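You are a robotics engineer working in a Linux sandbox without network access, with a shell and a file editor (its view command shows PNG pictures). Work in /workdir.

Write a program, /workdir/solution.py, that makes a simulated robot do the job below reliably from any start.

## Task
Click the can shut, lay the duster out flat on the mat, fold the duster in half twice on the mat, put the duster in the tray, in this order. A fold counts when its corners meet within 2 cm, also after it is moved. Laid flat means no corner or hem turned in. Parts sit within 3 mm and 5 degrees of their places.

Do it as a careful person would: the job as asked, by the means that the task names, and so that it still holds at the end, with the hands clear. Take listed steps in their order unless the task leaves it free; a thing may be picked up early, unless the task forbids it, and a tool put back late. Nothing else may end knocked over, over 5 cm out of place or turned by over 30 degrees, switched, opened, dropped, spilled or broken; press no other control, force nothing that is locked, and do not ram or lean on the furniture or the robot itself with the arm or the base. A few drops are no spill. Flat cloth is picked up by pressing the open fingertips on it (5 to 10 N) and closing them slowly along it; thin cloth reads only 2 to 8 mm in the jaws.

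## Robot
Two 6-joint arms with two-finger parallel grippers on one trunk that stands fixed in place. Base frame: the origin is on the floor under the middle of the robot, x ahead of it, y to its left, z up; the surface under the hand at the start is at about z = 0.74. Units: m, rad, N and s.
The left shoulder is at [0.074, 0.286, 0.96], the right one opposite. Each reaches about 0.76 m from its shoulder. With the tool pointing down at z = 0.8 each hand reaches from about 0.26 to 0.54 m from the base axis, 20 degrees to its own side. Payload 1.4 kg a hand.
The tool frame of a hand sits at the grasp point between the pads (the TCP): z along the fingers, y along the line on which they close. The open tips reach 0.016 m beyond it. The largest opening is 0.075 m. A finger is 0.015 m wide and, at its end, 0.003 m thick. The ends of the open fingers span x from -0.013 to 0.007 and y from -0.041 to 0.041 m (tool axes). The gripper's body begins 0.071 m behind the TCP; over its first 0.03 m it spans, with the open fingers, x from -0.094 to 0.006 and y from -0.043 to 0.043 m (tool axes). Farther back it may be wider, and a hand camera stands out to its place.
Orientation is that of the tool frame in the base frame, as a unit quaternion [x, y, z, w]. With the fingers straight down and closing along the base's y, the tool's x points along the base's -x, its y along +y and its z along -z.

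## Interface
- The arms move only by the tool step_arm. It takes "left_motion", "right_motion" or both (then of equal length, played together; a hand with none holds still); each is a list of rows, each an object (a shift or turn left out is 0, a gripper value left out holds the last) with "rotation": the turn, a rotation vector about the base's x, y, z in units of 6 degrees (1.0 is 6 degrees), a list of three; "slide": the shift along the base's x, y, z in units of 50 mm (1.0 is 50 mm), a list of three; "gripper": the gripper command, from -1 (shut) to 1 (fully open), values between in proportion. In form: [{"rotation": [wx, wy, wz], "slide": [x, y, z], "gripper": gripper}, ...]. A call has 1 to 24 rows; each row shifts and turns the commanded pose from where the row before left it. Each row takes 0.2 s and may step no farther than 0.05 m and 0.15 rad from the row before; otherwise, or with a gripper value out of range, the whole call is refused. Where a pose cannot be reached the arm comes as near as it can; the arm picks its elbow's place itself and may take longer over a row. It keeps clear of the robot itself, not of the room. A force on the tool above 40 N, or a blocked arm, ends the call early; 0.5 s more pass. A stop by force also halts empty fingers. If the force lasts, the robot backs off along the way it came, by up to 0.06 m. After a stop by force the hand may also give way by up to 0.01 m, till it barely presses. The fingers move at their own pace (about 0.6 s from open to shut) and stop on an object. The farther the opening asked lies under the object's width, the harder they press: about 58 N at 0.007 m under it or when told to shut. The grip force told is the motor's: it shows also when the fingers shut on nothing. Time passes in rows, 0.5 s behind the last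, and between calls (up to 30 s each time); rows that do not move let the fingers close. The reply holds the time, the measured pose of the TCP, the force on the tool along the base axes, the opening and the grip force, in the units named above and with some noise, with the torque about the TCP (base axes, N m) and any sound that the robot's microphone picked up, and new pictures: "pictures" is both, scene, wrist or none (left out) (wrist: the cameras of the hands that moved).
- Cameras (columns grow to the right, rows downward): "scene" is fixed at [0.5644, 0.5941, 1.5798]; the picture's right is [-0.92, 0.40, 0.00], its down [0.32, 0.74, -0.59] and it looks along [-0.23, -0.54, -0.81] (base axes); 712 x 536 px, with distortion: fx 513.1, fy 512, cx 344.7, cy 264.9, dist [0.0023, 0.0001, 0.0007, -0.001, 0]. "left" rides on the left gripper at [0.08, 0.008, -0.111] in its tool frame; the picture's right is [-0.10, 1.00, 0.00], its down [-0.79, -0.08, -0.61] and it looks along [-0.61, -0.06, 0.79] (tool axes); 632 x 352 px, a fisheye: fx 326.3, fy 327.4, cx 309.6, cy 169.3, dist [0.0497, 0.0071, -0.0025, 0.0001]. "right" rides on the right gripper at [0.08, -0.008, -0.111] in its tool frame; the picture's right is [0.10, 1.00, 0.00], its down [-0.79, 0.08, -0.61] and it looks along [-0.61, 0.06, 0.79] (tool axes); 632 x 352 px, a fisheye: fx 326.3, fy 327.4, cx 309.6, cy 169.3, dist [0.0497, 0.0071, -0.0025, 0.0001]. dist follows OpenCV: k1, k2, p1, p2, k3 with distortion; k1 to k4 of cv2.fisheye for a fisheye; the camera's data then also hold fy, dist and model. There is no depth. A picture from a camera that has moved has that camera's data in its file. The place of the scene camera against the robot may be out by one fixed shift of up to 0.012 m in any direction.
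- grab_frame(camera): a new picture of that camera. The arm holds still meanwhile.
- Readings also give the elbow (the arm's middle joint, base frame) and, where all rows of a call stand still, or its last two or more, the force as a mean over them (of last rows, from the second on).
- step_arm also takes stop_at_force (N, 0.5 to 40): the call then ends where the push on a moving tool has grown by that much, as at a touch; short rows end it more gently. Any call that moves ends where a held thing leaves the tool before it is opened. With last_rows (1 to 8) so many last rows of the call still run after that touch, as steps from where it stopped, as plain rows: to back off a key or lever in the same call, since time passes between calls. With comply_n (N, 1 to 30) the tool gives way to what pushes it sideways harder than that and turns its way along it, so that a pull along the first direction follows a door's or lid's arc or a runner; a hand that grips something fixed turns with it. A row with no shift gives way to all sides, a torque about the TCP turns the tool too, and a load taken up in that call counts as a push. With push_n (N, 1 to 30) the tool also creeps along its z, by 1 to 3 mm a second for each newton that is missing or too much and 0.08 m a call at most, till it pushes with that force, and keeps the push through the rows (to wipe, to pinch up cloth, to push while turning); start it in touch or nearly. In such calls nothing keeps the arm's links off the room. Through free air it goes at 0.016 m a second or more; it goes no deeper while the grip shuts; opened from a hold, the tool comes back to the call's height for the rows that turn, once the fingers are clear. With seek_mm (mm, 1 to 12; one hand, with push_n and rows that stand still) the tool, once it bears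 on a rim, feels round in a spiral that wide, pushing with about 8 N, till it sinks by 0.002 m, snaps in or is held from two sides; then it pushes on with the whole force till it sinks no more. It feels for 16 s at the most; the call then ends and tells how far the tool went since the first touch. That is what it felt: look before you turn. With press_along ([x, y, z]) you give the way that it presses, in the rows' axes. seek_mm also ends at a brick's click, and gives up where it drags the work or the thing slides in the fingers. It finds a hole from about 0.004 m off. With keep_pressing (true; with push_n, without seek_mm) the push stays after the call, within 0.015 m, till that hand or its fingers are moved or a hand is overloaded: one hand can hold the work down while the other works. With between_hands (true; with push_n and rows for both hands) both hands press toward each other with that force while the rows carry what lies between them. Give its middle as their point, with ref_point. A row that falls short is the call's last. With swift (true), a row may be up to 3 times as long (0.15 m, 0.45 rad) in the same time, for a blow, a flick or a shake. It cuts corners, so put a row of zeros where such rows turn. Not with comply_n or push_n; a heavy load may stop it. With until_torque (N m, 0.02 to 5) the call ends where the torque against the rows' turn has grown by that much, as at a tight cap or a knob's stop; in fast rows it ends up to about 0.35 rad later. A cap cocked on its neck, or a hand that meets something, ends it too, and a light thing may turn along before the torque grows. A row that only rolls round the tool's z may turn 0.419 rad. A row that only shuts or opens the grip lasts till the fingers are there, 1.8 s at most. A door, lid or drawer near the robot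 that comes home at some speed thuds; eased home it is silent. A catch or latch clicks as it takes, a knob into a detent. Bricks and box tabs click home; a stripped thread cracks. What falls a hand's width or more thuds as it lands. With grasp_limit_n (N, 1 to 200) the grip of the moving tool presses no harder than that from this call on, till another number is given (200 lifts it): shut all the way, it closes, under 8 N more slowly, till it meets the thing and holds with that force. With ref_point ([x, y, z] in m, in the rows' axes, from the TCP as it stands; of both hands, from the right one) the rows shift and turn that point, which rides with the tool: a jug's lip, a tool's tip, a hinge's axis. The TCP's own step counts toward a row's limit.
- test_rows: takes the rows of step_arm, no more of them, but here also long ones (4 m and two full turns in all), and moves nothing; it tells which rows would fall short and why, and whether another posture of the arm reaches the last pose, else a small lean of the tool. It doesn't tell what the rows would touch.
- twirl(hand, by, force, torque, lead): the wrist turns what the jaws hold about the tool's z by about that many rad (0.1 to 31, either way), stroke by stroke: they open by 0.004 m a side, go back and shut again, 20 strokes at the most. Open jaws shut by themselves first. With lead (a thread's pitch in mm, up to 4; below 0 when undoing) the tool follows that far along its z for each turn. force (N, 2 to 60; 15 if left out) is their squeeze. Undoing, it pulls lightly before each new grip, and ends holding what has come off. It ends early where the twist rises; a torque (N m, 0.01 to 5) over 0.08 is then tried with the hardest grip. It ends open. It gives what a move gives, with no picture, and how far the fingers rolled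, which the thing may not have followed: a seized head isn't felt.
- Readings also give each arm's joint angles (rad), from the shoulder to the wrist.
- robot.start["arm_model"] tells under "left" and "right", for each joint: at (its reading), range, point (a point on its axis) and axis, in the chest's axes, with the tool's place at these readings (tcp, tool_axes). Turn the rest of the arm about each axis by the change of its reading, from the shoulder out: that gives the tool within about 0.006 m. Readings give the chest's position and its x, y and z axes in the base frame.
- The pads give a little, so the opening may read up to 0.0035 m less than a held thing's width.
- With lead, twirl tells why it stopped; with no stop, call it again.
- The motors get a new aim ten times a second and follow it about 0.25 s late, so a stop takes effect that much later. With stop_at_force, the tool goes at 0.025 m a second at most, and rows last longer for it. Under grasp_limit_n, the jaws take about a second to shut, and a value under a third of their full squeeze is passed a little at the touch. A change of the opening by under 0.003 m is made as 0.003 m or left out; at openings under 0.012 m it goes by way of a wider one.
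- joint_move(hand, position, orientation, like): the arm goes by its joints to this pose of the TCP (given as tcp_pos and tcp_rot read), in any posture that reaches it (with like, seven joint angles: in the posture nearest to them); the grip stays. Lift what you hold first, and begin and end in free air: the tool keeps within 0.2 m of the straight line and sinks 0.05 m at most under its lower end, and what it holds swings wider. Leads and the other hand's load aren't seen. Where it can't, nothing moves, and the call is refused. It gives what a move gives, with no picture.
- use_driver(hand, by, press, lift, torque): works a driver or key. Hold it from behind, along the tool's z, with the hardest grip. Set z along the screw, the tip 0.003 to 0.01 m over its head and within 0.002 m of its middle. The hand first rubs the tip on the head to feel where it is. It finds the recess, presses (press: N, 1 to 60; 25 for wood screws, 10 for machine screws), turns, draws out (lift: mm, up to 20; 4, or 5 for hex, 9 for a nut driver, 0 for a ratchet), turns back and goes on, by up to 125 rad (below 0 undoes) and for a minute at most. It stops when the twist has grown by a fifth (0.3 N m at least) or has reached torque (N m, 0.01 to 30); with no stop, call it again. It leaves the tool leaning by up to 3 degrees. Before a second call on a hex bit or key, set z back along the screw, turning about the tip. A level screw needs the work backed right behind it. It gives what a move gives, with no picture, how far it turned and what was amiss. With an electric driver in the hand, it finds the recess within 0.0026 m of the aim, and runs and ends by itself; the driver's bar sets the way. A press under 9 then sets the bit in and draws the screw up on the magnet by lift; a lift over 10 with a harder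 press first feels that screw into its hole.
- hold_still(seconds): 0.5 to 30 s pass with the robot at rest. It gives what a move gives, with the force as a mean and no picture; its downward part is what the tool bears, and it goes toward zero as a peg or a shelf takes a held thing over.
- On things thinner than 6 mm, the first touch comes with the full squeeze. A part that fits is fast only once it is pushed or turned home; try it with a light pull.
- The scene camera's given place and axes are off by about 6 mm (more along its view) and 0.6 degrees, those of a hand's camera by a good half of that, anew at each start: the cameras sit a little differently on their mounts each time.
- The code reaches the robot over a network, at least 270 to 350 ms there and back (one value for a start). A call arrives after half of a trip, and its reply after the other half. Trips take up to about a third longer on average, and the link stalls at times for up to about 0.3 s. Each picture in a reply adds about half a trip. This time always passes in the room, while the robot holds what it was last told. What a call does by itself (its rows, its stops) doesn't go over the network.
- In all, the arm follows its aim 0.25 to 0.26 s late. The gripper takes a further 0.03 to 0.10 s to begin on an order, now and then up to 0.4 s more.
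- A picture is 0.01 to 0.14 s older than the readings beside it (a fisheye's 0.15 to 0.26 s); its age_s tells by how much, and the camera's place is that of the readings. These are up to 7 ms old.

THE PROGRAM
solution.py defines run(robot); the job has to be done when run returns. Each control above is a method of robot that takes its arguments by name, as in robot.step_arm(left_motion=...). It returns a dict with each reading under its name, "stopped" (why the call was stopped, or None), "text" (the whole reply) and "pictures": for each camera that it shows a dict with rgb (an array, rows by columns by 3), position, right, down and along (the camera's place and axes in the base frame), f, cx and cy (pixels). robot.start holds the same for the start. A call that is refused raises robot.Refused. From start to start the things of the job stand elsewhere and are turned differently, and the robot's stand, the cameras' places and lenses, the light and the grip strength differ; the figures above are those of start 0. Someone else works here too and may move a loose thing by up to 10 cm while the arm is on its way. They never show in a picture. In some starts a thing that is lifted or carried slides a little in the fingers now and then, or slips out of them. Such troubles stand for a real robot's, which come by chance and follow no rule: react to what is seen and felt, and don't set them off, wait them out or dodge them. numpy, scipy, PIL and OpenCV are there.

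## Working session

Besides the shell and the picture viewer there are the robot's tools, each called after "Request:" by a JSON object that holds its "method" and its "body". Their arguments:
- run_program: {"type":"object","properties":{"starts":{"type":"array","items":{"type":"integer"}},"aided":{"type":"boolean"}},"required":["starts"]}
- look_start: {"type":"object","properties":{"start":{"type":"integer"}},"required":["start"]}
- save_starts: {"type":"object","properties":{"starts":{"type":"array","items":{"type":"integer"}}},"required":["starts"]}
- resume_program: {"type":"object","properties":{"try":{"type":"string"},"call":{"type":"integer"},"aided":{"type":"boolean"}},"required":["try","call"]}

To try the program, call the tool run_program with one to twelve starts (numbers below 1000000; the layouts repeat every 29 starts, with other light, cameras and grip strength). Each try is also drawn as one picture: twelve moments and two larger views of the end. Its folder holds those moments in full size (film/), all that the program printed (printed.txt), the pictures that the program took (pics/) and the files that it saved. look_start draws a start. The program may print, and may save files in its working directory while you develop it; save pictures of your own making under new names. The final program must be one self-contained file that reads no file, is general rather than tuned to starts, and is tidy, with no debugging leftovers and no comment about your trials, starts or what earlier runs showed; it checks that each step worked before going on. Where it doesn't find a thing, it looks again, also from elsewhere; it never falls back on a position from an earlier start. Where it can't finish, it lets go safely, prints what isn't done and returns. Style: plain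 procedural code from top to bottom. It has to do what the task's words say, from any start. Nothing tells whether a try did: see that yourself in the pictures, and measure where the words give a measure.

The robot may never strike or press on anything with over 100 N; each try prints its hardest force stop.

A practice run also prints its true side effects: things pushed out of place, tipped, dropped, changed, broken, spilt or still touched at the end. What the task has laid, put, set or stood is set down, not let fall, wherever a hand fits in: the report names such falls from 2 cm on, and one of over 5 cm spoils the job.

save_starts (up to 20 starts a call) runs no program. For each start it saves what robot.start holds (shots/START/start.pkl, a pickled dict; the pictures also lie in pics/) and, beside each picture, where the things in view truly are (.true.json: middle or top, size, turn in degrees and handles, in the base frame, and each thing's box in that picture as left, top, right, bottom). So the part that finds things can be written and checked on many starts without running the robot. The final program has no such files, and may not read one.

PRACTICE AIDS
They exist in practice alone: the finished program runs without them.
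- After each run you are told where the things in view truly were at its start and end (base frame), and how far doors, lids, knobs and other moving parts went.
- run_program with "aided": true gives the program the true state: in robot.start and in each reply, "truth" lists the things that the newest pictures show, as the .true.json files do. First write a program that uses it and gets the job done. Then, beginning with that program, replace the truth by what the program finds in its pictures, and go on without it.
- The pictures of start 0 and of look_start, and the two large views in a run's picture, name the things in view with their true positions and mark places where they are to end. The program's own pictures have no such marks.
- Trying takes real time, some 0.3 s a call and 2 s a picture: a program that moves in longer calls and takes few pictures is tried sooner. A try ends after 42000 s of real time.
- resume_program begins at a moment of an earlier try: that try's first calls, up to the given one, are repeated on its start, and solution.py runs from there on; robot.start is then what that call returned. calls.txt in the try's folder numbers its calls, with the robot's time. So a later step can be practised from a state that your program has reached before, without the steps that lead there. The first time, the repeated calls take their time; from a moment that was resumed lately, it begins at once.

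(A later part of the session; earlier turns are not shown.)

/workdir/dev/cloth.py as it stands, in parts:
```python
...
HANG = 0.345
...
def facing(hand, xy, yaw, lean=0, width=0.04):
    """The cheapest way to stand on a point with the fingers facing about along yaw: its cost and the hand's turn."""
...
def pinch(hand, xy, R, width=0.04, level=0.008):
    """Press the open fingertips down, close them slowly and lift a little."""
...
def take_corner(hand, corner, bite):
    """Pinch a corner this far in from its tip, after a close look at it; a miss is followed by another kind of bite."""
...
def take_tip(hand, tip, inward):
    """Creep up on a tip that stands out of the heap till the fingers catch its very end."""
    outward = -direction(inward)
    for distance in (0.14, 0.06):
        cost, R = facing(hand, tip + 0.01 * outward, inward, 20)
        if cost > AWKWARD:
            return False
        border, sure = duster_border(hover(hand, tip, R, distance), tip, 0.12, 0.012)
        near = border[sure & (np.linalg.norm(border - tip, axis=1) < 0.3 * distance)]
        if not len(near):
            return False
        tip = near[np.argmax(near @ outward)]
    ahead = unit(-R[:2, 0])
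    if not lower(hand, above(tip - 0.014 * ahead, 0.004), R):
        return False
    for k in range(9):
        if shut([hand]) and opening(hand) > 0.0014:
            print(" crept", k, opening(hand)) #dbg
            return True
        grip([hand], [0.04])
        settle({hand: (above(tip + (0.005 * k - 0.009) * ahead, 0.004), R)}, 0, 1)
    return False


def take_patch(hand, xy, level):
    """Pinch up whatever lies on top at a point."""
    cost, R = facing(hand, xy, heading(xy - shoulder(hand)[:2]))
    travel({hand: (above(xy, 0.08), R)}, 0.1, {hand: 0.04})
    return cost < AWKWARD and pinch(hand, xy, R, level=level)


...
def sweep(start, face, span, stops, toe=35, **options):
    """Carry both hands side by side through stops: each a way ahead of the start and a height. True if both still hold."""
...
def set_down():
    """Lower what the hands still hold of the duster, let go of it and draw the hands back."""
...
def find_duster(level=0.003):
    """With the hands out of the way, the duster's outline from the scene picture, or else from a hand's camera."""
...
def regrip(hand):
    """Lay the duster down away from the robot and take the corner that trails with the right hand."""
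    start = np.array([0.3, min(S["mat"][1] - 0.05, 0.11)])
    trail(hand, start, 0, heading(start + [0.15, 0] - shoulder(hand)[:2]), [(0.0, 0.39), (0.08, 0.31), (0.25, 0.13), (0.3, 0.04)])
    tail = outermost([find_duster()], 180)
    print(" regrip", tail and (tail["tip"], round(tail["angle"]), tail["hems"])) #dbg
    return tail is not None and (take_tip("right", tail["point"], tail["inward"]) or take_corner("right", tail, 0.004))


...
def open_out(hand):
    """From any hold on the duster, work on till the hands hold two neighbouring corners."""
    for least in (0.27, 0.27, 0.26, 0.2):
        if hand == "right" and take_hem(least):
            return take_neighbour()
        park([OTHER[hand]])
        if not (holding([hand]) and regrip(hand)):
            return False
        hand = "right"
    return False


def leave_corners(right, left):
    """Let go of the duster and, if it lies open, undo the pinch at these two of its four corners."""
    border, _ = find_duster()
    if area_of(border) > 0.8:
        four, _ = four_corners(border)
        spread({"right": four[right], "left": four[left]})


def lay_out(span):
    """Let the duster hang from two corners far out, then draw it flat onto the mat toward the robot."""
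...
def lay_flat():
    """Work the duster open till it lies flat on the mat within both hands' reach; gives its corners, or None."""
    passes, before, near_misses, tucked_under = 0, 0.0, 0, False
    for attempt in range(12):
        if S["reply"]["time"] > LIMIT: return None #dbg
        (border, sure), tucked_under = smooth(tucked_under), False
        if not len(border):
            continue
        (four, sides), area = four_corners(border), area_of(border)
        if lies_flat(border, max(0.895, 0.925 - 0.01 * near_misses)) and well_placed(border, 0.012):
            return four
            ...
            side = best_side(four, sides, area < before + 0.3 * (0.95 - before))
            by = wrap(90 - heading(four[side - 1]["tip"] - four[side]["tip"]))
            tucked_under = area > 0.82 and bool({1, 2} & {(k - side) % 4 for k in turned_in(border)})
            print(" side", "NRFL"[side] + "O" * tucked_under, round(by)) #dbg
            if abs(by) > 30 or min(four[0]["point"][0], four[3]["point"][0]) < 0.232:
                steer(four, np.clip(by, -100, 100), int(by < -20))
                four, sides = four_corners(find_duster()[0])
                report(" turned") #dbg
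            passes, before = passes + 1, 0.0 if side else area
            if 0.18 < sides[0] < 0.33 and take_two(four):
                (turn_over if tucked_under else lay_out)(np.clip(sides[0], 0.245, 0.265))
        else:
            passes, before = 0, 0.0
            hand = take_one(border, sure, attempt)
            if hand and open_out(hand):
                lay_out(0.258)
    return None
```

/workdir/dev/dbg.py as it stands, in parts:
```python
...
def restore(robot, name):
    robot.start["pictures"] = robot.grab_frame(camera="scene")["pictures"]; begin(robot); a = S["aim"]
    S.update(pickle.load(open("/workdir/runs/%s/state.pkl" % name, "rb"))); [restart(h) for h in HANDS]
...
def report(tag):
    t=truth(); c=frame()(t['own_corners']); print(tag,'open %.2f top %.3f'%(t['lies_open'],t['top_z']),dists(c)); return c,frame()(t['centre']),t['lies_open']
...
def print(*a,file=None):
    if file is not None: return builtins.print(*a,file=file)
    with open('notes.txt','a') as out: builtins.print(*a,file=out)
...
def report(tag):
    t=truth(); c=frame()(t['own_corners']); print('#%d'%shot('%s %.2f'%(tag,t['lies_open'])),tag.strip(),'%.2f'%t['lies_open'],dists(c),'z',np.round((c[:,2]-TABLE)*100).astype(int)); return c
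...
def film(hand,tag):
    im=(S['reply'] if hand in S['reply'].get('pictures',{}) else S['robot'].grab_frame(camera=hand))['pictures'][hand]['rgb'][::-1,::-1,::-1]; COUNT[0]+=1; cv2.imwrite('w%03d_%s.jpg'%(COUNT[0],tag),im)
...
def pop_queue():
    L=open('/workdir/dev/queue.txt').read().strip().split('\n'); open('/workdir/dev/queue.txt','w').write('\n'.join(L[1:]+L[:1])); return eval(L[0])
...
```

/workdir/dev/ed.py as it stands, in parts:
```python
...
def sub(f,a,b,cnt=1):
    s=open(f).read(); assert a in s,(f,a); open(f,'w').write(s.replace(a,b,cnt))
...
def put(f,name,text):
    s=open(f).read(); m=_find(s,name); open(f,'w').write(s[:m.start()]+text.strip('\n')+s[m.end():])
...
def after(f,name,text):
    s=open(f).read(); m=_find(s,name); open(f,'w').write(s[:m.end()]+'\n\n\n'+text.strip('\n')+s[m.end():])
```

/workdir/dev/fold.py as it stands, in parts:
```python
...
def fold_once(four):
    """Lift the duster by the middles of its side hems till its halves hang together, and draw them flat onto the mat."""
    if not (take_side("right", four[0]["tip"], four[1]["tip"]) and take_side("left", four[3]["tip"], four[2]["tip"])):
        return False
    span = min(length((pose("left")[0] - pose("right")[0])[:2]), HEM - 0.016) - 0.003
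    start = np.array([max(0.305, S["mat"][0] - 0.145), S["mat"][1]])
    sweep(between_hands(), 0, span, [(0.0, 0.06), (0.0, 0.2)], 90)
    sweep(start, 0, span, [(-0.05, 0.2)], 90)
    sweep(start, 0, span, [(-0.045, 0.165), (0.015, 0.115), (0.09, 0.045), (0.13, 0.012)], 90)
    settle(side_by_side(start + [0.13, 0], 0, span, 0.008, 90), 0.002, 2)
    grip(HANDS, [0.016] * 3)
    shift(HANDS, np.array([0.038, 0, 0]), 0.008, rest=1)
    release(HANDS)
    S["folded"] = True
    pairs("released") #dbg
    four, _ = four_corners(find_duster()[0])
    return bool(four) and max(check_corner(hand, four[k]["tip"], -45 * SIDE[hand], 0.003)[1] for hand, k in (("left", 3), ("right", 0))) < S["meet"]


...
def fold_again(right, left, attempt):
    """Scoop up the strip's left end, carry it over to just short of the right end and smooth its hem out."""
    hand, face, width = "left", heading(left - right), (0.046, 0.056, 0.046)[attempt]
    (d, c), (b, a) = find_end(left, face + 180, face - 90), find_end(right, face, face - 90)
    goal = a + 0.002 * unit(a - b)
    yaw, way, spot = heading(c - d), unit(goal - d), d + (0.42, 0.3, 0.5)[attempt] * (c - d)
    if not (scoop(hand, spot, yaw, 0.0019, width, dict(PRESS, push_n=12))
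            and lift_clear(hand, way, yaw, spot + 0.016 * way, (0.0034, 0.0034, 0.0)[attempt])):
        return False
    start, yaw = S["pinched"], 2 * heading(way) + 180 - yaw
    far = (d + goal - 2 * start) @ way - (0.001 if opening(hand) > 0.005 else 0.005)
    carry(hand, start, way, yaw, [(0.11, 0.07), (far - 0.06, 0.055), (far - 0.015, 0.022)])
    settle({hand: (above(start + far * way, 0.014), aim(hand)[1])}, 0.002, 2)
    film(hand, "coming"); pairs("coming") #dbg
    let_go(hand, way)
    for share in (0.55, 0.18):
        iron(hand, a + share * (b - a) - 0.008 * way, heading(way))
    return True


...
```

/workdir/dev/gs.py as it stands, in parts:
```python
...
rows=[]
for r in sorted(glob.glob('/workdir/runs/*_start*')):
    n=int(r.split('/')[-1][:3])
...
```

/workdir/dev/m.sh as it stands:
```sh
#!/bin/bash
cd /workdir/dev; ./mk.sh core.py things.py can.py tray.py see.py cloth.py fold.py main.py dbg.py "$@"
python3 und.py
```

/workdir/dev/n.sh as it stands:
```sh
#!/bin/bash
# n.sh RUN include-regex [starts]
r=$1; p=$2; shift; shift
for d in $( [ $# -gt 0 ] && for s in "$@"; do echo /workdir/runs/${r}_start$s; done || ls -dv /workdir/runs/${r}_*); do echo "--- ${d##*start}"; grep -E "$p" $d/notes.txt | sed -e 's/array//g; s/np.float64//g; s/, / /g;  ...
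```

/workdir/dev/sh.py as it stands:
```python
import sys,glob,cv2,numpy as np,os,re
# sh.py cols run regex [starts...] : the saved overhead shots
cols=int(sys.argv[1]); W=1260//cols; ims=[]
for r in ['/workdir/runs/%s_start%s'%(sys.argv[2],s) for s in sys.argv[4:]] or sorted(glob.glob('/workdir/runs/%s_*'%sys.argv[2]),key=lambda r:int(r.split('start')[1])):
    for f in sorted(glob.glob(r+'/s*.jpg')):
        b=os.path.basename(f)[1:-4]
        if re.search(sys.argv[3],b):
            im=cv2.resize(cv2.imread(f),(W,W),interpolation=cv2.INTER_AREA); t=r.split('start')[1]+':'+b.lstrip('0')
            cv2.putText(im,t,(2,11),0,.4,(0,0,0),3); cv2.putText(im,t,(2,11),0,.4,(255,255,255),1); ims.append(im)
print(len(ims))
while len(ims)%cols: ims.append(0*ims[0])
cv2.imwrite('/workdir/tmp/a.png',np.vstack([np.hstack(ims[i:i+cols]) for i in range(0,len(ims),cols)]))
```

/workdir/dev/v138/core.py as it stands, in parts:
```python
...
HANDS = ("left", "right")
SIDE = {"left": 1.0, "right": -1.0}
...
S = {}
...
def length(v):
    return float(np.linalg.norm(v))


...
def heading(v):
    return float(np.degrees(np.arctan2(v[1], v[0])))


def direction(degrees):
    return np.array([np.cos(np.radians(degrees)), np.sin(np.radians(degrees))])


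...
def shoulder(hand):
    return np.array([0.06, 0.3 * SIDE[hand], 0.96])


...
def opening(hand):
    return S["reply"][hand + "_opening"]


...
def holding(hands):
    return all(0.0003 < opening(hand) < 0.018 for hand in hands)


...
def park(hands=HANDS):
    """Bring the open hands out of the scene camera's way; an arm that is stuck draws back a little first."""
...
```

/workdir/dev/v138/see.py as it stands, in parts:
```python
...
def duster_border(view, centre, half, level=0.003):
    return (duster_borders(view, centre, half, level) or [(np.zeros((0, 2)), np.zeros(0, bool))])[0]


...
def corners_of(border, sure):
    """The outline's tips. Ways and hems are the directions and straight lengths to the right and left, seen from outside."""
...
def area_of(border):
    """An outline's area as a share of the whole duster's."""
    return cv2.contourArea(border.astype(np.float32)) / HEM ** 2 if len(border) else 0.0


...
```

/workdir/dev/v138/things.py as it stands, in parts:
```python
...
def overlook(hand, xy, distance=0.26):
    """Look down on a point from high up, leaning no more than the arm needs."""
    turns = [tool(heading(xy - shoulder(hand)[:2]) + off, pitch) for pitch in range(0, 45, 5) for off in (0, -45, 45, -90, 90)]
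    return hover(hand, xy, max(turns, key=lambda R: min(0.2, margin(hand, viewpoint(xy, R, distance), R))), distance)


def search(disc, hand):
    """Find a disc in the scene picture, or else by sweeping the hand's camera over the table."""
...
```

View /workdir/tmp/a.png

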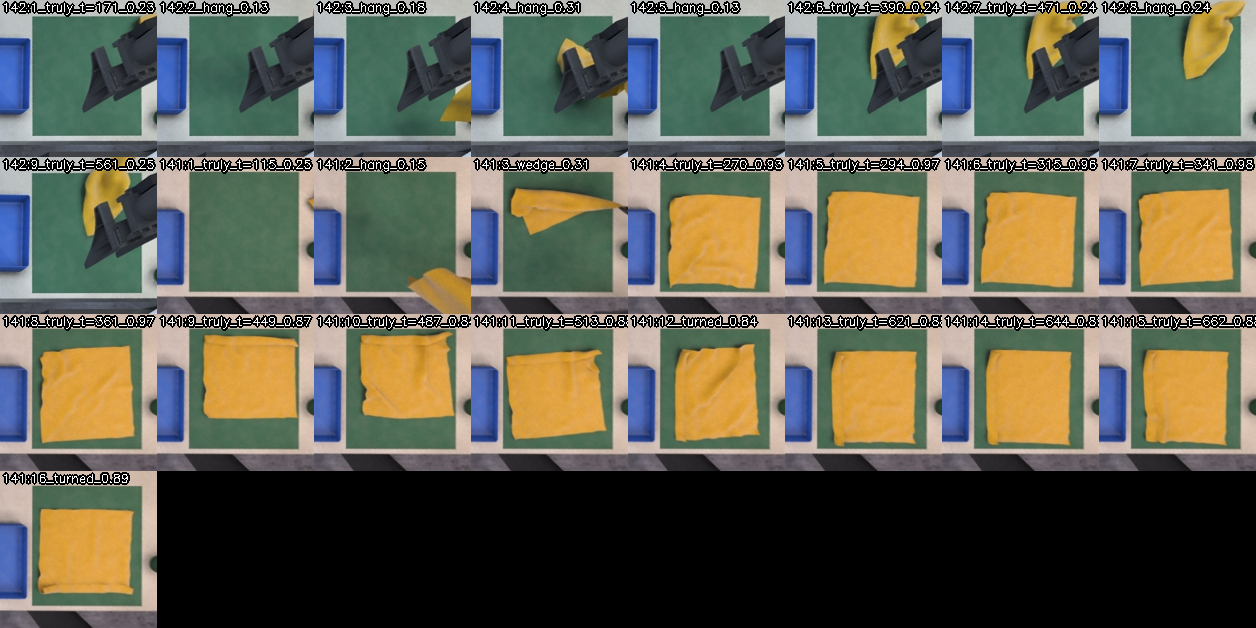

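```bash
cd /workdir/dev; awk '$1>285' ../runs/141_start142/log.txt | cut -c1-110 | awk '{k=$2; if(k!=p || /STOP/) print; p=k}' | head -90; grep -A1 'flat?' ../runs/141_start141/notes.txt | cut -c1-150 | head -24
```

```text
286 settle<take_tip r [311 183   4] d[ 5 -1  6] y-44 p-15 r0.0 f[ 4  6 -2] o39.9  
288 shut<take_tip r [309 180   6] d[6 2 3] y-44 p-15 r-0.8 f[ 1  1 -1] o0.0  
290 take_tip<regrip r [309 180   6] d[6 2 3] y-44 p-15 r-0.7 f[ 3  4 -2] o39.9  
291 settle<take_tip r [320 181   4] d[ 3 -1  3] y-44 p-15 r0.9 f[ 4  5 -1] o39.9  
293 shut<take_tip r [320 181   3] d[ 3 -1  3] y-44 p-15 r1.0 f[1 3 0] o0.3  
295 take_tip<regrip r [323 184   4] d[ 0 -4  3] y-44 p-15 r2.2 f[2 5 0] o40.3  
297 settle<take_tip r [316 172   4] d[ 4 -2  3] y-44 p-15 r-1.2 f[ 0  2 -1] o39.5  
303 shut<take_tip r [316 170   4] d[4 0 2] y-44 p-15 r-1.6 f[5 5 0] o0.7  
305 take_tip<regrip r [315 169   4] d[5 0 3] y-44 p-15 r-1.7 f[-2 -2  0] o39.5  
306 settle<take_tip r [326 169   6] d[3 2 2] y-44 p-15 r-0.3 f[-2 -2  0] o39.5  
308 shut<take_tip r [329 172   7] d[ 0 -1  0] y-44 p-15 r0.9 f[1 3 1] o1.4  
310 take_tip<regrip r [329 172   7] d[ 0 -1  0] y-44 p-15 r0.9 f[-2 -1 -1] o39.5  
311 settle<take_tip r [326 169   4] d[ 2 -3  0] y-44 p-15 r0.0 f[5 6 0] o39.5  
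318 shut<take_tip r [325 167   4] d[ 3 -1  0] y-44 p-15 r-0.4 f[2 3 0] o2.4  
320 trail<take_hem r [325 168 123] d[ 3 -2  7] y-44 p-16 r6.7 f[ 0  1 -1] o2.4  
335 travel<hover l [406 309 168] d[1 0 2] y-80 p0 r-0.1 f[-4  1 -1] o74.5  
340 travel<park l [218 411 230] d[ 2 -1  0] y20 p0 r0.3 f[1 0 2] o74.5  
341 trail<regrip r [357 -44 135] d[ 7  3 -5] y70 p20 r-0.6 f[2 2 0] o2.1  
358 set_down<find_duster r [590 104  17] d[10  6 -2] y47 p52 r-1.1 f[-6 -4  2] o2.1  
360 release<set_down r [591 105  19] d[ 9  5 -4] y47 p52 r-1.2 f[-6 -4  2] o16.1  
366 travel<park l [218 411 230] d[ 2 -1  0] y20 p0 r0.3 f[2 0 0] o74.5 r [ 213 -414  239] d[ 7  4 -9] y-19 p-0
371 look<find_duster l [-53 464 233] d[ 3 -4 -3] y-250 p1 r-0.0 f[-1  1  1] o74.5  
379 travel<park l [218 408 229] d[2 2 1] y21 p-1 r-0.1 f[-1 -1 -1] o74.5 r [ 221 -410  229] d[-1  0  1] y-19 p
384 look<find_duster l [-53 463 232] d[ 3 -3 -2] y-249 p0 r0.1 f[-1  2  0] o74.5  
395 travel<hover r [470  34 148] d[-3  1  3] y40 p25 r-1.2 f[-4 -3 -1] o74.5  
403 lower<take_tip r [414 183  19] d[0 0 5] y30 p35 r-1.2 f[-4 -6  0] o74.5  
406 settle<lower r [413 183   1] d[2 1 5] y30 p35 r-0.2 f[1 1 4] o74.5  
411 shut<take_tip r [415 182   2] d[3 2 9] y30 p35 r-0.0 f[ 1  3 -2] o0.0  
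412 take_tip<take_one r [415 182   2] d[3 2 9] y30 p35 r-0.0 f[ 2  2 -2] o39.9  
413 settle<take_tip r [422 191  14] d[ 0 -3 -1] y30 p36 r0.7 f[-3 -4  2] o39.9  
415 shut<take_tip r [422 191  14] d[ 0 -2 -1] y30 p36 r0.7 f[-3 -4  1] o0.0  
417 take_tip<take_one r [422 191  15] d[ 0 -3 -2] y30 p36 r0.7 f[1 2 1] o39.9  
418 settle<take_tip r [421 188   0] d[ 2 -3  2] y30 p35 r-0.1 f[-4 -6  1] o39.9  
420 shut<take_tip r [422 187   1] d[ 1 -2  2] y30 p34 r-0.3 f[-1 -1  1] o0.0  
422 take_tip<take_one r [422 187   1] d[ 1 -2  2] y30 p34 r-0.3 f[-1 -2  1] o39.9  
423 settle<take_tip r [427 188   2] d[2 1 3] y29 p35 r-0.1 f[-4 -5  1] o39.9  
425 shut<take_tip r [427 188   2] d[1 0 3] y30 p35 r-0.0 f[-4 -6  1] o0.0  
426 take_tip<take_one r [427 189   3] d[1 0 2] y29 p35 r-0.1 f[1 1 0] o39.9  
428 settle<take_tip r [434 195   6] d[-1 -2  0] y29 p35 r0.5 f[-5 -6  1] o39.9  
430 shut<take_tip r [433 194   5] d[ 0 -1  1] y30 p35 r0.3 f[-2 -3  2] o0.0  
431 take_tip<take_one r [433 194   5] d[ 0 -1  1] y30 p35 r0.3 f[-3 -2  1] o39.9  
432 settle<take_tip r [437 197   5] d[-1 -2  0] y30 p35 r0.2 f[-3 -5  0] o39.9  
435 shut<take_tip r [437 196   3] d[-1 -1  2] y30 p35 r-0.2 f[-4 -5  0] o0.0  
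437 take_tip<take_one r [436 196   4] d[ 0 -1  1] y30 p35 r-0.1 f[2 2 1] o39.9  
438 settle<take_tip r [440 199   4] d[ 0 -2  1] y30 p36 r0.0 f[-3 -5  0] o39.9  
440 shut<take_tip r [440 198   4] d[ 0 -1  1] y30 p35 r-0.2 f[-2 -1  1] o0.0  
442 take_tip<take_one r [440 198   4] d[ 0 -1  1] y30 p35 r-0.2 f[-3 -4  0] o39.9  
443 settle<take_tip r [445 201   4] d[ 0 -1  2] y30 p35 r0.3 f[-4 -5  1] o39.9  
445 shut<take_tip r [445 200   4] d[ 0 -1  2] y30 p35 r0.2 f[0 2 0] o0.0  
447 take_tip<take_one r [445 200   4] d[ 0 -1  2] y30 p35 r0.2 f[0 2 1] o39.9  
448 settle<take_tip r [448 203   3] d[ 2 -1  3] y30 p35 r0.2 f[-2 -2  1] o39.9  
450 shut<take_tip r [448 202   5] d[1 0 1] y30 p35 r-0.0 f[-1  0  2] o0.0  
452 take_tip<take_one r [448 202   5] d[1 0 1] y30 p35 r-0.0 f[0 0 0] o39.9  
453 settle<take_tip r [448 202   5] d[0 0 0] y30 p35 r-0.0 f[-1  0  1] o39.9   right hand out of reach, approa
456 travel<take_patch r [580 138  90] d[0 0 0] y40 p46 r-1.4 f[-4 -4  0] o39.9   right hand out of reach, appr
461 travel<park l [217 409 229] d[3 1 1] y21 p-1 r-0.1 f[-1 -1 -2] o74.5 r [ 207 -407  214] d[13 -3 16] y-20 p
466 look<find_duster l [-54 465 233] d[ 4 -5 -3] y-250 p1 r-0.0 f[-1  1  2] o74.5  
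476 travel<hover l [478 158 180] d[5 4 5] y-18 p10 r-0.3 f[-6  3 -1] o74.5  
484 lower<take_tip l [494 241  24] d[2 0 0] y-75 p20 r-0.3 f[0 0 1] o74.5  
488 shut<take_tip l [495 241   3] d[ 4 -1  3] y-75 p20 r-0.2 f[0 0 1] o0.0  
490 take_tip<take_one l [495 241   3] d[4 0 3] y-75 p20 r-0.4 f[-1  0  2] o39.9  
491 settle<take_tip l [501 237   5] d[ 0 -1  2] y-76 p20 r0.5 f[-2  0  1] o39.9  
493 shut<take_tip l [502 236   6] d[ 0 -1  1] y-76 p20 r0.6 f[-3  0  1] o0.0  
494 take_tip<take_one l [502 236   6] d[ 0 -1  1] y-76 p20 r0.6 f[-3  2  2] o39.9  
496 settle<take_tip l [502 231   5] d[-3 -1 -1] y-75 p20 r0.4 f[-4  0  1] o39.9  
498 shut<take_tip l [501 232   5] d[-2 -1  0] y-75 p20 r0.4 f[-4 -1  1] o0.0  
499 take_tip<take_one l [501 231   5] d[-2 -1  0] y-75 p20 r0.2 f[-4  1  1] o39.9  
500 settle<take_tip l [500 226   5] d[-2  0 -1] y-76 p20 r0.1 f[-3  1  1] o39.9  
502 shut<take_tip l [500 226   3] d[-2  0  1] y-75 p20 r-0.0 f[-4  0  1] o0.0  
504 take_tip<take_one l [500 227   4] d[-2 -1  0] y-75 p20 r0.0 f[0 1 0] o39.9  
506 settle<take_tip l [499 222   4] d[ 1 -1  0] y-75 p20 r-0.4 f[-5  2  0] o39.9  
512 shut<take_tip l [498 222   4] d[ 1 -1  1] y-75 p20 r-0.6 f[-1  0  1] o1.8  
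514 travel<park r [ 221 -412  234] d[-1  2 -4] y-19 p-3 r0.7 f[-2  1 -2] o74.9  
516 trail<regrip l [505 221 131] d[-5  0 -1] y-75 p20 r0.7 f[0 1 0] o0.0  
537 travel<park l [218 411 230] d[ 2 -1  0] y20 p-0 r0.4 f[-1 -1 -1] o74.9 r [ 220 -412  234] d[ 0  2 -4] y-19
542 look<find_duster l [-55 462 231] d[ 5 -2 -1] y-250 p0 r0.6 f[-1  2  0] o74.9  
550 travel<park l [216 411 230] d[ 4 -1  0] y20 p-1 r0.2 f[-3 -1 -2] o74.9 r [ 220 -412  234] d[ 0  2 -4] y-19
556 look<find_duster l [-55 462 231] d[ 5 -2 -1] y-250 p-0 r0.6 f[0 1 2] o74.9  
566 travel<hover r [478  43 155] d[-3  1 -3] y41 p22 r0.6 f[-6 -4 -1] o74.9  
574 lower<take_tip r [420 174  24] d[0 0 0] y35 p32 r0.3 f[-4 -5  0] o74.9  
577 settle<lower r [421 173   3] d[1 4 2] y33 p35 r-0.1 f[ 4  5 -1] o74.9  
582 shut<take_tip r [420 174   3] d[-1  5  4] y33 p35 r0.2 f[ 2  3 -1] o0.0  
583 take_tip<take_one r [420 174   3] d[-1  5  4] y33 p35 r0.2 f[ 3  4 -2] o39.9  
585 settle<take_tip r [427 183  12] d[-3  0 -4] y33 p36 r0.6 f[-4 -5  0] o39.9  
587 shut<take_tip r [426 180  10] d[-2  3 -2] y34 p36 r0.1 f[-3 -3  1] o0.0  
588 take_tip<take_one r [426 180  11] d[-3  3 -2] y34 p36 r0.3 f[ 0  0 -1] o39.9  
590 settle<take_tip r [427 180   3] d[-2  3 -1] y33 p35 r-0.1 f[-4 -6  1] o39.9  
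592 shut<take_tip r [428 180   3] d[-2  4 -1] y33 p35 r-0.1 f[-3 -5  1] o0.0  
594 take_tip<take_one r [428 180   3] d[-2  3 -1] y33 p35 r-0.1 f[0 1 0] o39.9  
595 settle<take_tip r [432 185   3] d[-2  2 -1] y33 p35 r0.1 f[-5 -7  1] o39.9  
flat? 0.300 [0.194 0.114 0.164 0.106] [0.218 0.195] [(46, 0), (180, 20), (115, 4), (180, 20)] 0.255
#1 truly t=115 0.25 [9, 17, 8, 12, 11, 21] z [0 1 0 0]
--
flat? 0.903 [0.271 0.29  0.285 0.265] [0.381 0.398] [(89, 5), (91, 2), (180, 20), (92, 2)] -0.015
#4 truly t=270 0.93 [27, 29, 28, 28, 41, 38] z [1 0 0 0]
--
flat? 0.946 [0.292 0.287 0.28  0.289] [0.397 0.404] [(89, 5), (93, 1), (111, 4), (89, 2)] -0.020
#5 truly t=294 0.97 [29, 29, 28, 28, 41, 39] z [1 0 0 0]
--
flat? 0.932 [0.291 0.287 0.271 0.284] [0.392 0.403] [(90, 4), (93, 1), (133, 0), (90, 1)] -0.020
#6 truly t=315 0.96 [29, 29, 27, 27, 41, 39] z [1 0 0 0]
--
flat? 0.944 [0.295 0.286 0.291 0.272] [0.387 0.41 ] [(90, 4), (91, 2), (115, 3), (89, 2)] -0.021
#7 truly t=341 0.98 [29, 29, 27, 28, 42, 38] z [1 0 0 0]
--
flat? 0.939 [0.295 0.286 0.27  0.287] [0.386 0.41 ] [(90, 4), (91, 2), (130, 0), (89, 2)] -0.023
#8 truly t=361 0.97 [29, 29, 27, 27, 42, 38] z [1 0 0 0]
--
flat? 0.855 [0.293 0.245 0.288 0.252] [0.392 0.37 ] [(89, 1), (180, 20), (88, 4), (180, 20)] -0.008
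#9 truly t=449 0.87 [28, 23, 28, 23, 38, 35] z [1 0 1 1]
--
flat? 0.823 [0.295 0.262 0.286 0.252] [0.388 0.378] [(88, 1), (21, 0), (88, 4), (86, 7)] -0.008
#10 truly t=487 0.84 [28, 26, 29, 22, 37, 37] z [1 2 0 1]
--
```

```bash
cd /workdir/dev; python3 sh.py 8 141 . 136 138 143; ./n.sh 141 'tail|regrip|next|crept|hang|wedge|pinch' 136 138 143 | sed 's/roll[^o]*off/off/g; s/array//g' | cut -c1-3000
```

```text
33
--- 136
 crept 4 0.0018|#2 hang 0.13 [6 19 4 15 14 20] z [31 35 17 16]| tail [0.387 0.17 ] 85 0.04 0.08 0.204|#3 hang 0.13 [6 20 2 16 14 21] z [31 36 18 16]| regrip [0.418 0.158] 62 0.025 0.025| pinch right take_corner w 58 off -3 3 z 3.0 up 5 o 2.0|#4 hang 0.13 [21 18 24 10 33 12] z [8 24 40 16]| tail [0.469 0.26 ] 97 0.025 0.12 0.314| pinch left <genexpr> w 40 off 0 1 z -2.8 up 13 o 2.0| next [0.387 0.281] 89 0.04 0.16 0.282|#5 wedge 0.49 [22 23 29 17 37 7] z [1 1 2 0]| pinch left take_corner w 58 off 1 -0 z -2.5 up 21 o 2.2| crept 2 0.0018|#7 hang 0.09 [18 23 25 16 39 4] z [6 21 43 18]| regrip [0.347 0.177] 180 0 0| pinch right take_corner w 45 off -0 1 z 0.6 up 14 o 2.0|#8 hang 0.09 [23 14 14 24 36 2] z [42 19 7 18]| tail [0.422 0.241] 101 0.04 0.025 0.288| pinch left <genexpr> w 40 off 0 -0 z -0.0 up 19 o 2.4| next [0.354 0.184] 99 0.16 0.08 0.233|#9 wedge 0.51 [23 29 19 25 36 10] z [4 2 0 3]| pinch left take_corner w 58 off 1 -0 z 0.2 up 28 o 2.4|
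--- 138
 crept 2 0.0018|#2 hang 0.15 [25 22 15 13 5 36] z [18 43 22 8]| tail [0.365 0.193] 107 0.04 0.025 0.26|#3 hang 0.16 [27 23 15 15 6 37] z [17 43 21 8]| regrip [0.307 0.123] 89 0.08 0.06| pinch right take_corner w 58 off 0 3 z -0.3 up 16 o 1.1| pinch right take_corner w 45 off -1 -3 z -1.1 up 19 o 1.8|#4 hang 0.16 [17 16 22 24 6 35] z [20 9 22 43]| tail [0.454 0.216] 180 0 0 0.301| pinch left <genexpr> w 40 off 1 -0 z -2.2 up 17 o 1.8| next [0.353 0.11 ] 86 0.2 0.2 0.259|#5 wedge 0.43 [26 27 26 26 2 35] z [0 0 0 4]| pinch left take_corner w 58 off -4 -3 z -0.5 up 20 o 2.9| crept 5 0.0018|#7 hang 0.17 [12 14 23 25 2 36] z [17 6 18 41]| tail [0.456 0.199] 57 0.08 0.08 0.283| pinch left <genexpr> w 40 off 0 3 z 0.3 up 22 o 2.2| next [0.421 0.163] 93 0.0 0.08 0.243|#8 wedge 0.35 [14 11 23 25 3 27] z [1 0 1 5]| pinch left take_corner w 58 off -1 0 z -0.8 up 9 o 1.8| crept 3 0.0018|#10 hang 0.16 [14 15 22 25 6 35] z [20 10 22 44]| regrip [0.32 -0.019] 98 0.06 0.08| crept 1 0.0022|#11 hang 0.12 [5 19 7 18 14 21] z [34 38 20 19]| tail [0.392 0.118] 180 0 0 0.192|#12 hang 0.12 [5 18 6 16 14 20] z [32 37 19 18]| regrip [0.403 0.056] 180 0 0| crept 4 0.0018|#13 hang 0.12 [2 22 15 13 23 12] z [19 19 41 27]| tail [0.413 0.217] 89 0.04 0.06 0.286| pinch left <genexpr> w 40 off -0 1 z -0.2 up 19 o 1.8| next [0.39 0.108] 127 0.12 0.08 0.226|#14 wedge 0.40 [24 22 25 24 32 4] z [0 0 4 3]| pinch left take_corner w 58 off -4 -2 z 2.9 up 19 o 1.8|
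--- 143
 crept 2 0.0022|#2 hang 0.13 [16 23 11 16 7 32] z [29 45 23 14]| tail [0.337 0.135] 109 0.04 0.04 0.258|#3 hang 0.14 [18 24 11 20 9 35] z [29 46 22 12]| regrip [0.359 0.11 ] 66 0.04 0.16| crept 3 0.0016|#4 hang 0.16 [18 8 28 19 10 34] z [25 10 16 43]| tail [0.407 0.175] 180 0 0 0.308| pinch left <genexpr> w 40 off 1 -3 z 0.2 up 23 o 2.1| next [0.289 0.065] 89 0.2 0.25 0.275|#5 wedge 0.57 [24 29 29 21 9 34] z [0 2 0 2]| pinch left take_corner w 58 off 0 0 z 0.4 up 24 o 2.0| pinch right take_corner w 58 off -1 1 z 0.8 up 29 o 3.4| pinch left take_corner w 58 off 1 -0 z 0.9 up 28 o 2.5| pinch right take_corner w 58 off -5 2 z 3.5 up 17 o 2.9|
```

View /workdir/tmp/a.png

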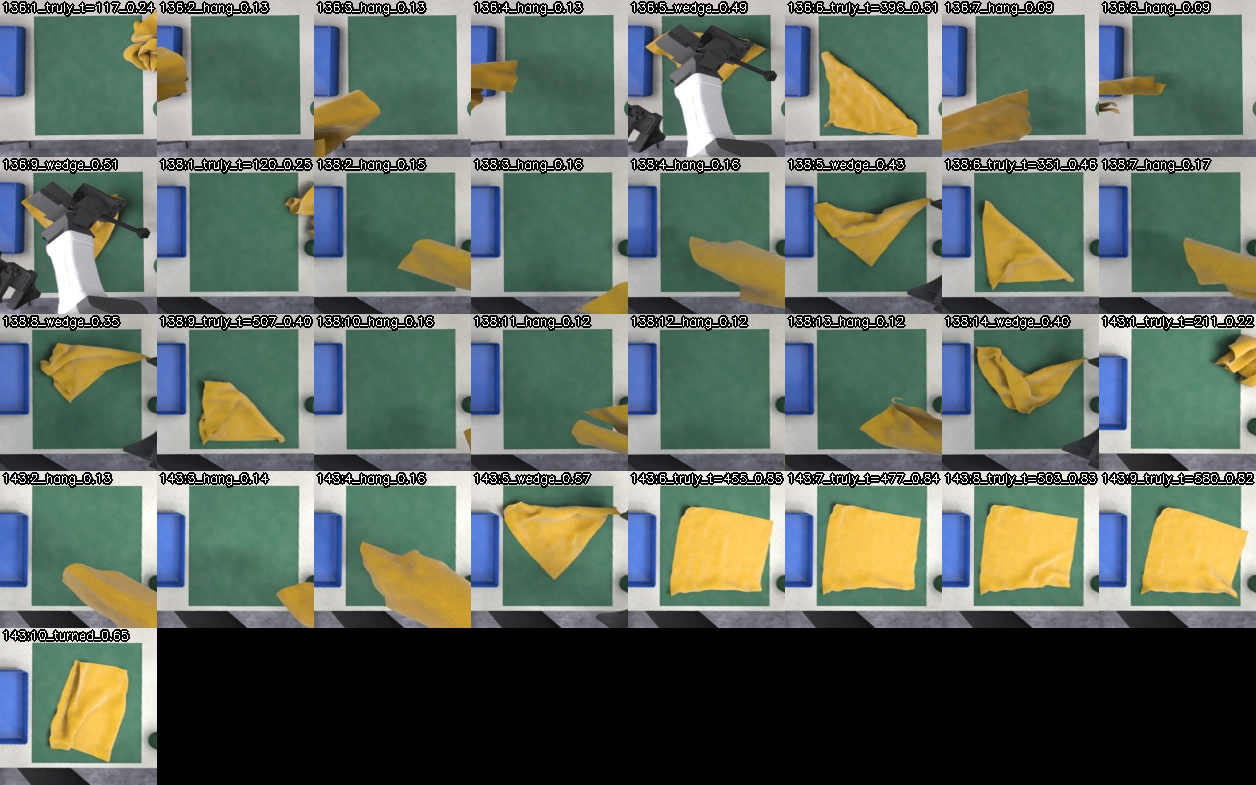

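```bash
cd /workdir/dev; cat laid.py; grep -E 'lay_out|turn_over|set_down' ../runs/141_start143/log.txt | cut -c1-190 | head -16; grep -E 'turn_over' -A2 ../runs/141_start141/log.txt | cut -c1-230 | head; grep truly ../runs/141_start143/notes.txt
cat > lo.py <<'E'
import sys,glob,re,cv2,numpy as np
# lo.py FROM lo hi cols: first picture after each lay_out / turn_over
ims=[];vals=[]
for r in sorted(glob.glob('/workdir/runs/*_start*')):
    n=int(r.split('/')[-1][:3])
    if n<int(sys.argv[1]) or not glob.glob(r+'/log.txt'): continue
    L=[l.split() for l in open(r+'/log.txt')]; ends=[(int(a[0]),a[1][6:7]) for a,b in zip(L,L[1:]) if re.match('sweep<(lay_out|turn_over)',a[1]) and a[1]!=b[1]]
    pics=[(int(re.search(r't=(\d+)',f).group(1)),f) for f in sorted(glob.glob(r+'/s*truly_t=*'))]
    for t,k in ends:
        f=next((f for u,f in pics if u>t),None)
        if f:
            v=float(f[-8:-4]); vals.append(v)
            if float(sys.argv[2])<=v<float(sys.argv[3]):
                W=1260//int(sys.argv[4]); im=cv2.resize(cv2.imread(f)[20:290,35:305],(W,W),interpolation=cv2.INTER_AREA); cv2.putText(im,'%d_%s:%d%s %.2f'%(n,r.split('start')[1],int(f.split('/s')[-1][:3]),k,v),(1,10),0,.38,(255,255,255),1); ims.append((v,im))
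print(len(vals),np.histogram(vals,[0,.35,.62,.8,.9,1.1])[0]); c=int(sys.argv[4]); ims=[i for v,i in sorted(ims,key=lambda x:x[0])]; ims+=[0*ims[0]]*(-len(ims)%c)
cv2.imwrite('/workdir/tmp/a.png',np.vstack([np.hstack(ims[i:i+c]) for i in range(0,len(ims),c)]))
E
python3 lo.py 100 0.1 0.88 9
```

```text
# top-down crops of scene pictures taken with the arms parked
import sys,glob,cv2,numpy as np,json,pickle,os
sys.path.insert(0,'/workdir/dev')
import core
from core import *
def load(f,st):
    j=json.load(open(f[:-4]+'.json')); j['rgb']=cv2.imread(f)[:,:,::-1].copy(); return j
def top(run,f,size=330,half=0.3):
    st=pickle.load(open(run+'/state.pkl','rb')); S.clear(); S.update(st)
    v=make_view('scene',None,load(f,st)); mx,my=S['mat'][:2]
    g=np.linspace(half,-half,size); X,Y=np.meshgrid(mx+g,my+g,indexing='ij')
    px=project(v,np.c_[X.ravel(),Y.ravel(),np.full(X.size,0.742)]).reshape(size,size,2)
    im=sample(v['rgb'],px)[:,:,::-1].copy()
    cv2.putText(im,run.split('/')[-1]+' '+os.path.basename(f)[:3],(4,14),0,.45,(0,0,255),1); return im
if __name__=='__main__':
    rows=[]
    for run in sorted(glob.glob('/workdir/runs/%s*'%sys.argv[1])):
        fs=sorted(glob.glob(run+'/pics/*scene.png'))[2:]
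        ims=[top(run,f) for f in fs]
        ims=[i for i in ims if (i.max(2)<75).mean()<float(sys.argv[3]) and ((i[...,2]>i[...,0]*1.6)[60:-60,60:-60]).mean()>0.1][-int(sys.argv[2]):]
        while len(ims)<int(sys.argv[2]): ims.append(np.zeros((330,330,3),np.uint8))
        rows.append(np.hstack(ims))
    cv2.imwrite('/workdir/tmp/a.png',np.vstack(rows))
291 set_down<find_duster r [597   3  12] d[3 0 3] y38 p37 r-0.0 f[-1 -1  2] o2.0  
292 release<set_down r [598   4  13] d[ 2 -1  2] y38 p37 r-0.1 f[1 0 1] o15.9  
294 release<set_down r [570 -20  60] d[1 1 3] y38 p37 r0.1 f[ 6  2 -1] o15.9  
403 sweep<lay_out l [436 101 150] d[1 1 0] y-35 p2 r-0.4 f[-4  3 -1] o2.0 r [ 436 -131  147] d[1 0 3] y35 p-1 r0.1 f[5 3 0] o1.6  
406 sweep<lay_out l [370 179 321] d[ 2  3 -1] y-35 p20 r4.3 f[ 0 -1 -2] o2.0 r [373 -66 323] d[-1  0 -3] y35 p23 r0.9 f[-1 -2 -2] o1.6  
413 sweep<lay_out l [391 185  94] d[1 2 1] y-36 p-0 r-0.4 f[ 3 -1  0] o2.0 r [389 -73  91] d[3 3 4] y35 p-1 r-0.0 f[1 0 0] o1.6  
416 sweep<lay_out l [259 195  11] d[3 2 1] y-35 p-0 r-0.8 f[ 2 -1 -1] o2.0 r [259 -84  10] d[3 5 2] y35 p-1 r-0.2 f[ 2  3 -2] o1.6  
417 set_down<find_duster l [258 196  13] d[4 1 2] y-35 p-1 r-0.8 f[ 1  0 -2] o2.0 r [258 -85  12] d[4 5 3] y35 p-1 r-0.2 f[ 2  0 -2] o1.6  
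419 release<set_down l [258 196  14] d[4 1 1] y-35 p-1 r-0.8 f[ 0  0 -1] o16.0 r [257 -86  13] d[5 6 2] y35 p-1 r-0.2 f[ 0  1 -2] o15.5  
421 release<set_down l [263 193  73] d[-1  3  2] y-35 p1 r-0.7 f[ 1  0 -1] o16.0 r [263 -79  74] d[-1 -1  1] y35 p0 r0.1 f[ 0  0 -1] o15.5  
551 sweep<lay_out l [292 193 146] d[4 2 4] y-36 p-1 r-0.8 f[-1 -1 -1] o2.5 r [297 -43 150] d[-1 -2  0] y35 p1 r2.7 f[ 0  0 -2] o3.4  
554 sweep<lay_out l [370 183 320] d[2 4 0] y-35 p19 r4.3 f[-4  0 -2] o2.5 r [373 -66 318] d[-1 -2  2] y36 p23 r3.0 f[-3 -2 -2] o3.4  
562 sweep<lay_out l [389 190  94] d[3 1 1] y-35 p-0 r-0.7 f[4 0 0] o2.5 r [389 -71  93] d[ 3 -2  2] y35 p-0 r2.9 f[0 0 0] o3.4  
564 sweep<lay_out l [256 197  12] d[6 3 0] y-36 p-0 r-1.4 f[ 2 -1 -2] o2.5 r [261 -78  11] d[ 1 -4  1] y35 p0 r3.4 f[ 2  2 -1] o3.4  
566 set_down<find_duster l [256 198  14] d[6 3 1] y-36 p-0 r-1.5 f[ 1  0 -3] o2.5 r [261 -79  14] d[ 1 -4  1] y35 p0 r3.4 f[ 1  1 -2] o3.4  
572 release<set_down l [254 198  15] d[8 3 0] y-35 p-0 r-1.5 f[ 1  0 -2] o15.5 r [258 -81  15] d[ 4 -1  0] y35 p-0 r3.3 f[ 0  0 -2] o16.4  
410 sweep<turn_over l [384 239 347] d[ 1 -5 -2] y-31 p26 r10.7 f[ 0  0 -1] o1.8 r [387 -31 347] d[-2  0 -2] y36 p33 r2.6 f[ 0  0 -1] o2.0  
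412 sweep<turn_over l [271 243 347] d[-1 -4 -2] y-33 p25 r8.1 f[2 0 1] o1.8 r [270 -26 344] d[0 0 1] y38 p28 r8.6 f[3 3 3] o2.0  
415 sweep<turn_over l [347 245 178] d[ 3 -5  2] y-35 p-0 r0.6 f[-2  1 -1] o1.8 r [348 -29 177] d[2 3 3] y35 p4 r0.9 f[-4 -2 -1] o2.0  
419 sweep<turn_over l [606 250   8] d[ 4 -2  4] y-58 p10 r13.9 f[-6  1  1] o1.8 r [609 -34   6] d[ 1 -1  6] y56 p26 r-17.1 f[-4 -2  1] o2.0  
420 set_down<find_duster l [607 251   9] d[ 3 -2  6] y-58 p10 r14.1 f[-4  0  0] o1.8 r [607 -35   6] d[3 0 9] y56 p26 r-17.0 f[-4 -1 -1] o2.0  
422 release<set_down l [607 251   9] d[ 3 -3  6] y-58 p10 r14.1 f[ 0  0 -1] o15.8 r [607 -36   7] d[3 1 8] y56 p25 r-17.0 f[1 0 0] o15.9  
#1 truly t=211 0.22 [9, 14, 8, 11, 8, 19] z [0 3 2 1]
#6 truly t=455 0.85 [29, 29, 27, 21, 41, 32] z [0 2 1 0]
#7 truly t=477 0.84 [28, 29, 27, 20, 40, 33] z [0 1 1 0]
#8 truly t=503 0.83 [28, 29, 26, 20, 40, 32] z [0 2 1 0]
#9 truly t=580 0.82 [29, 29, 26, 20, 40, 31] z [0 2 1 0]
223 [  0  14  16  49 144]
```

View /workdir/tmp/a.png

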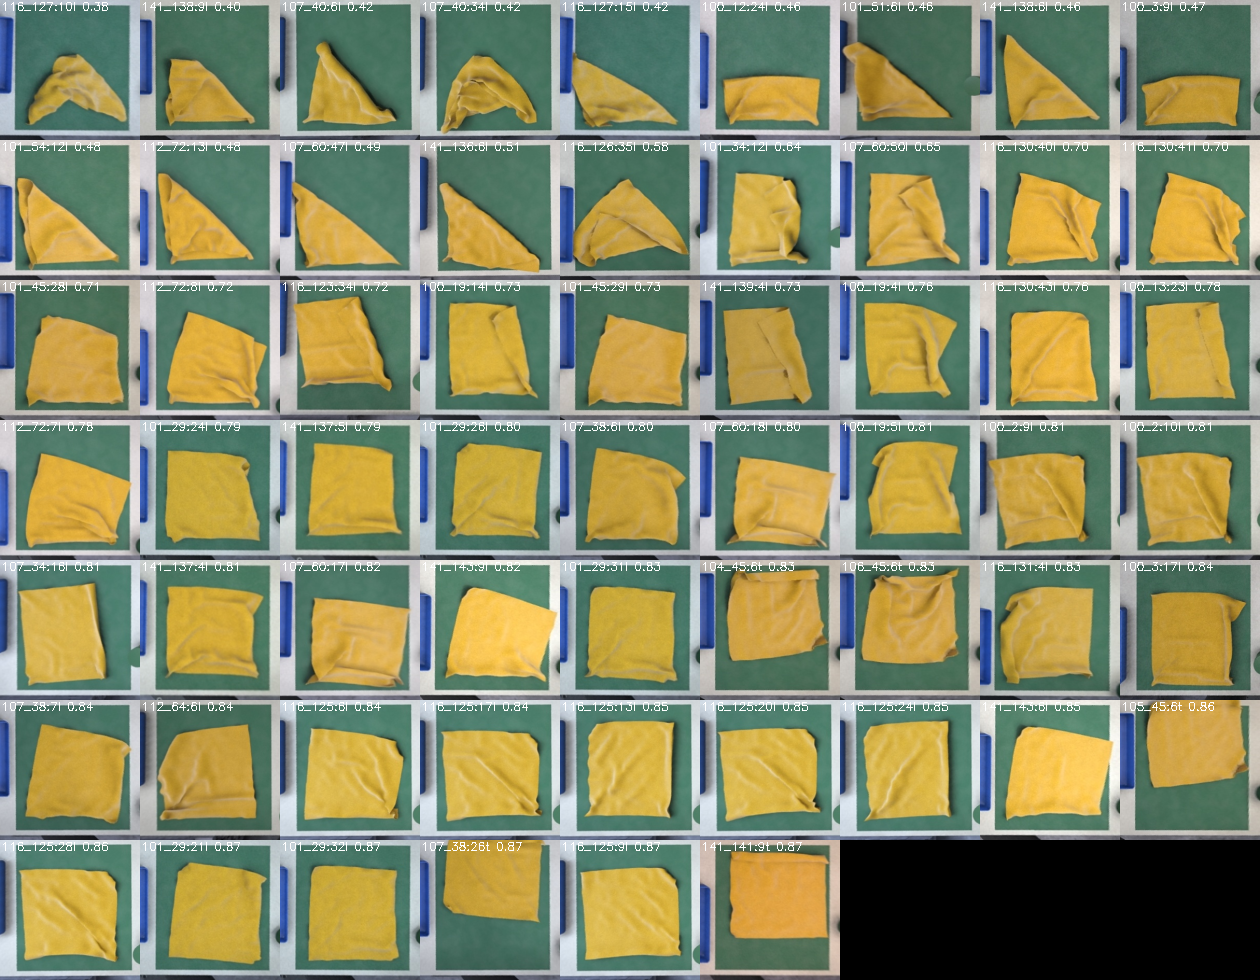

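```bash
cd /workdir/dev; python3 - <<'E'
exec(open('ed.py').read())
sub('fold.py',' - (0.001 if opening(hand) > 0.005 else 0.005)',' - 0.004')
sub('cloth.py','for k in range(9):\n        if shut','for k in range(7):\n        if shut')
after('cloth.py','take_tip','''
def take_end(hand, corner):
    """Take a corner by its very tip, or else by a pinch."""
    return take_tip(hand, corner["point"], corner["inward"]) or take_corner(hand, corner, 0.004)
''')
put('cloth.py','take_one','''
def take_top(border, outward):
    """Take only the top layer of a folded duster, inside the corner that points this way; gives the hand, or None."""
    tip = border[np.argmax(border @ direction(outward))]
    for inside in (0.045, 0.07, 0.1):
        spot = tip - inside * direction(outward)
        hand = "right" if length(spot - shoulder("right")[:2]) < 0.52 else "left"
        if take_patch(hand, spot, 0.02):
            return hand
        park([hand])
    return None


def take_one(border, sure, attempt):
    """Take a corner that lies clear, else a tip of the heap or its middle; gives the hand, or None."""
    middle = border.mean(0)
    corners = [(facing(hand, c["tip"], c["inward"])[0] + SIDE[hand] - 10 * min(c["hems"]), hand, c)
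               for c in corners_of(border, sure) if c["clean"] and area_of(border) > 0.55 for hand in HANDS]
    for _, hand, corner in sorted(corners, key=lambda choice: choice[0])[:2]:
        if take_corner(hand, corner, 0.008):
            return hand
        park()
    hand = min(HANDS, key=lambda hand: length(middle - shoulder(hand)[:2]) + (0.12, 0.12, -0.02)[attempt % 3] * SIDE[hand])
    seen = duster_border(overlook(hand, middle, 0.2), middle, 0.19, 0.015)[0] if area_of(border) < 0.33 else border
    if area_of(seen) < 0.06:
        return None
    middle = (seen.min(0) + seen.max(0)) / 2
    for turn in np.roll([-135, 180, -90, 135], -attempt)[:3]:
        tip = seen[np.argmax(seen @ direction(turn * -SIDE[hand]))]
        if take_end(hand, {"point": tip, "inward": heading(middle - tip)}):
            return hand
    return hand if take_patch(hand, middle, 0.03) else None
''')
sub('cloth.py','''take the corner that trails with the right hand."""''','''take the corner that trails; gives the hand, or None."""''')
sub('cloth.py','''    return tail is not None and (take_tip("right", tail["point"], tail["inward"]) or take_corner("right", tail, 0.004))''','''    for hand in ("right", "left"):
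        if tail and take_end(hand, tail):
            return hand
        park([hand])
    return None''')
sub('cloth.py','''        if not (holding([hand]) and regrip(hand)):
            return False
        hand = "right"
''','''        hand = holding([hand]) and regrip(hand)
        if not hand:
            break
''')
sub('cloth.py','''    passes, before, near_misses, tucked_under = 0, 0.0, 0, False''','''    passes, before, near_misses, tucked_under, doubled = 0, 0.0, 0, False, S.pop("doubled", None)''')
sub('cloth.py','''            passes, before = passes + 1, 0.0 if side else area''','''            passes, before, doubled = passes + 1, 0.0 if side else area, None''')
sub('cloth.py','''            passes, before = 0, 0.0
            hand = take_one(border, sure, attempt)
            if hand and open_out(hand):
                lay_out(0.258)''','''            in_tray = length(border.mean(0) - S["tray"][0]) < 0.08
            hand = take_top(border, doubled or -135) if doubled or in_tray else take_one(border, sure, attempt)
            passes, before, doubled = 0, 0.0, None
            if hand and open_out(hand):
                lay_out(0.258)
                doubled = 135''')
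sub('fold.py','S["folded"] = True','S["doubled"] = -135')
E
grep -n "S\[.folded" *.py | grep -v '^e\|old\|fold_'; ./callat.sh 141_start141 410; ./callat.sh 141_start138 351;  cat > e66.py <<'E'
V={}; LIMIT=9999
def setup(): pass
def run(robot):
    V.update(pop_queue()); restore(robot, "141_start141"); print(V); span=0.265
    start = np.array([0.27, S["mat"][1]])
    sweep(start, 0, span, [(0.0, HANG)])
    sweep(start, 0, span, [(0.0, 0.26), (0.08, 0.18)], V["t1"])
    sweep(start, 0, span + V["s"], [(0.22, 0.08)], V["t2"])
    sweep(start, 0, span + V["s"], [(V["e"]-0.04, 0.035), (V["e"], 0.012)], V["t2"]); film("left","a"); film("right","a")
    set_down(); report("laid")
    leave_corners(1, 2); find_duster(); report("spread")
E
./m.sh e66.py; echo 'dict(t1=60,t2=105,s=0.018,e=0.32)' > queue.txt
```

```text
178 409.5 s step_arm;179 411.8 s step_arm;
159 348.0 s step_arm;160 348.4 s grab_frame;161 351.2 s step_arm;162 351.5 s grab_frame;163 352.6 s grab_frame;
dups ['play', 'fold_once', 'run', 'report', 'pairs']
shadow cloth in layer_gap
undefined run {'refusal'}
```

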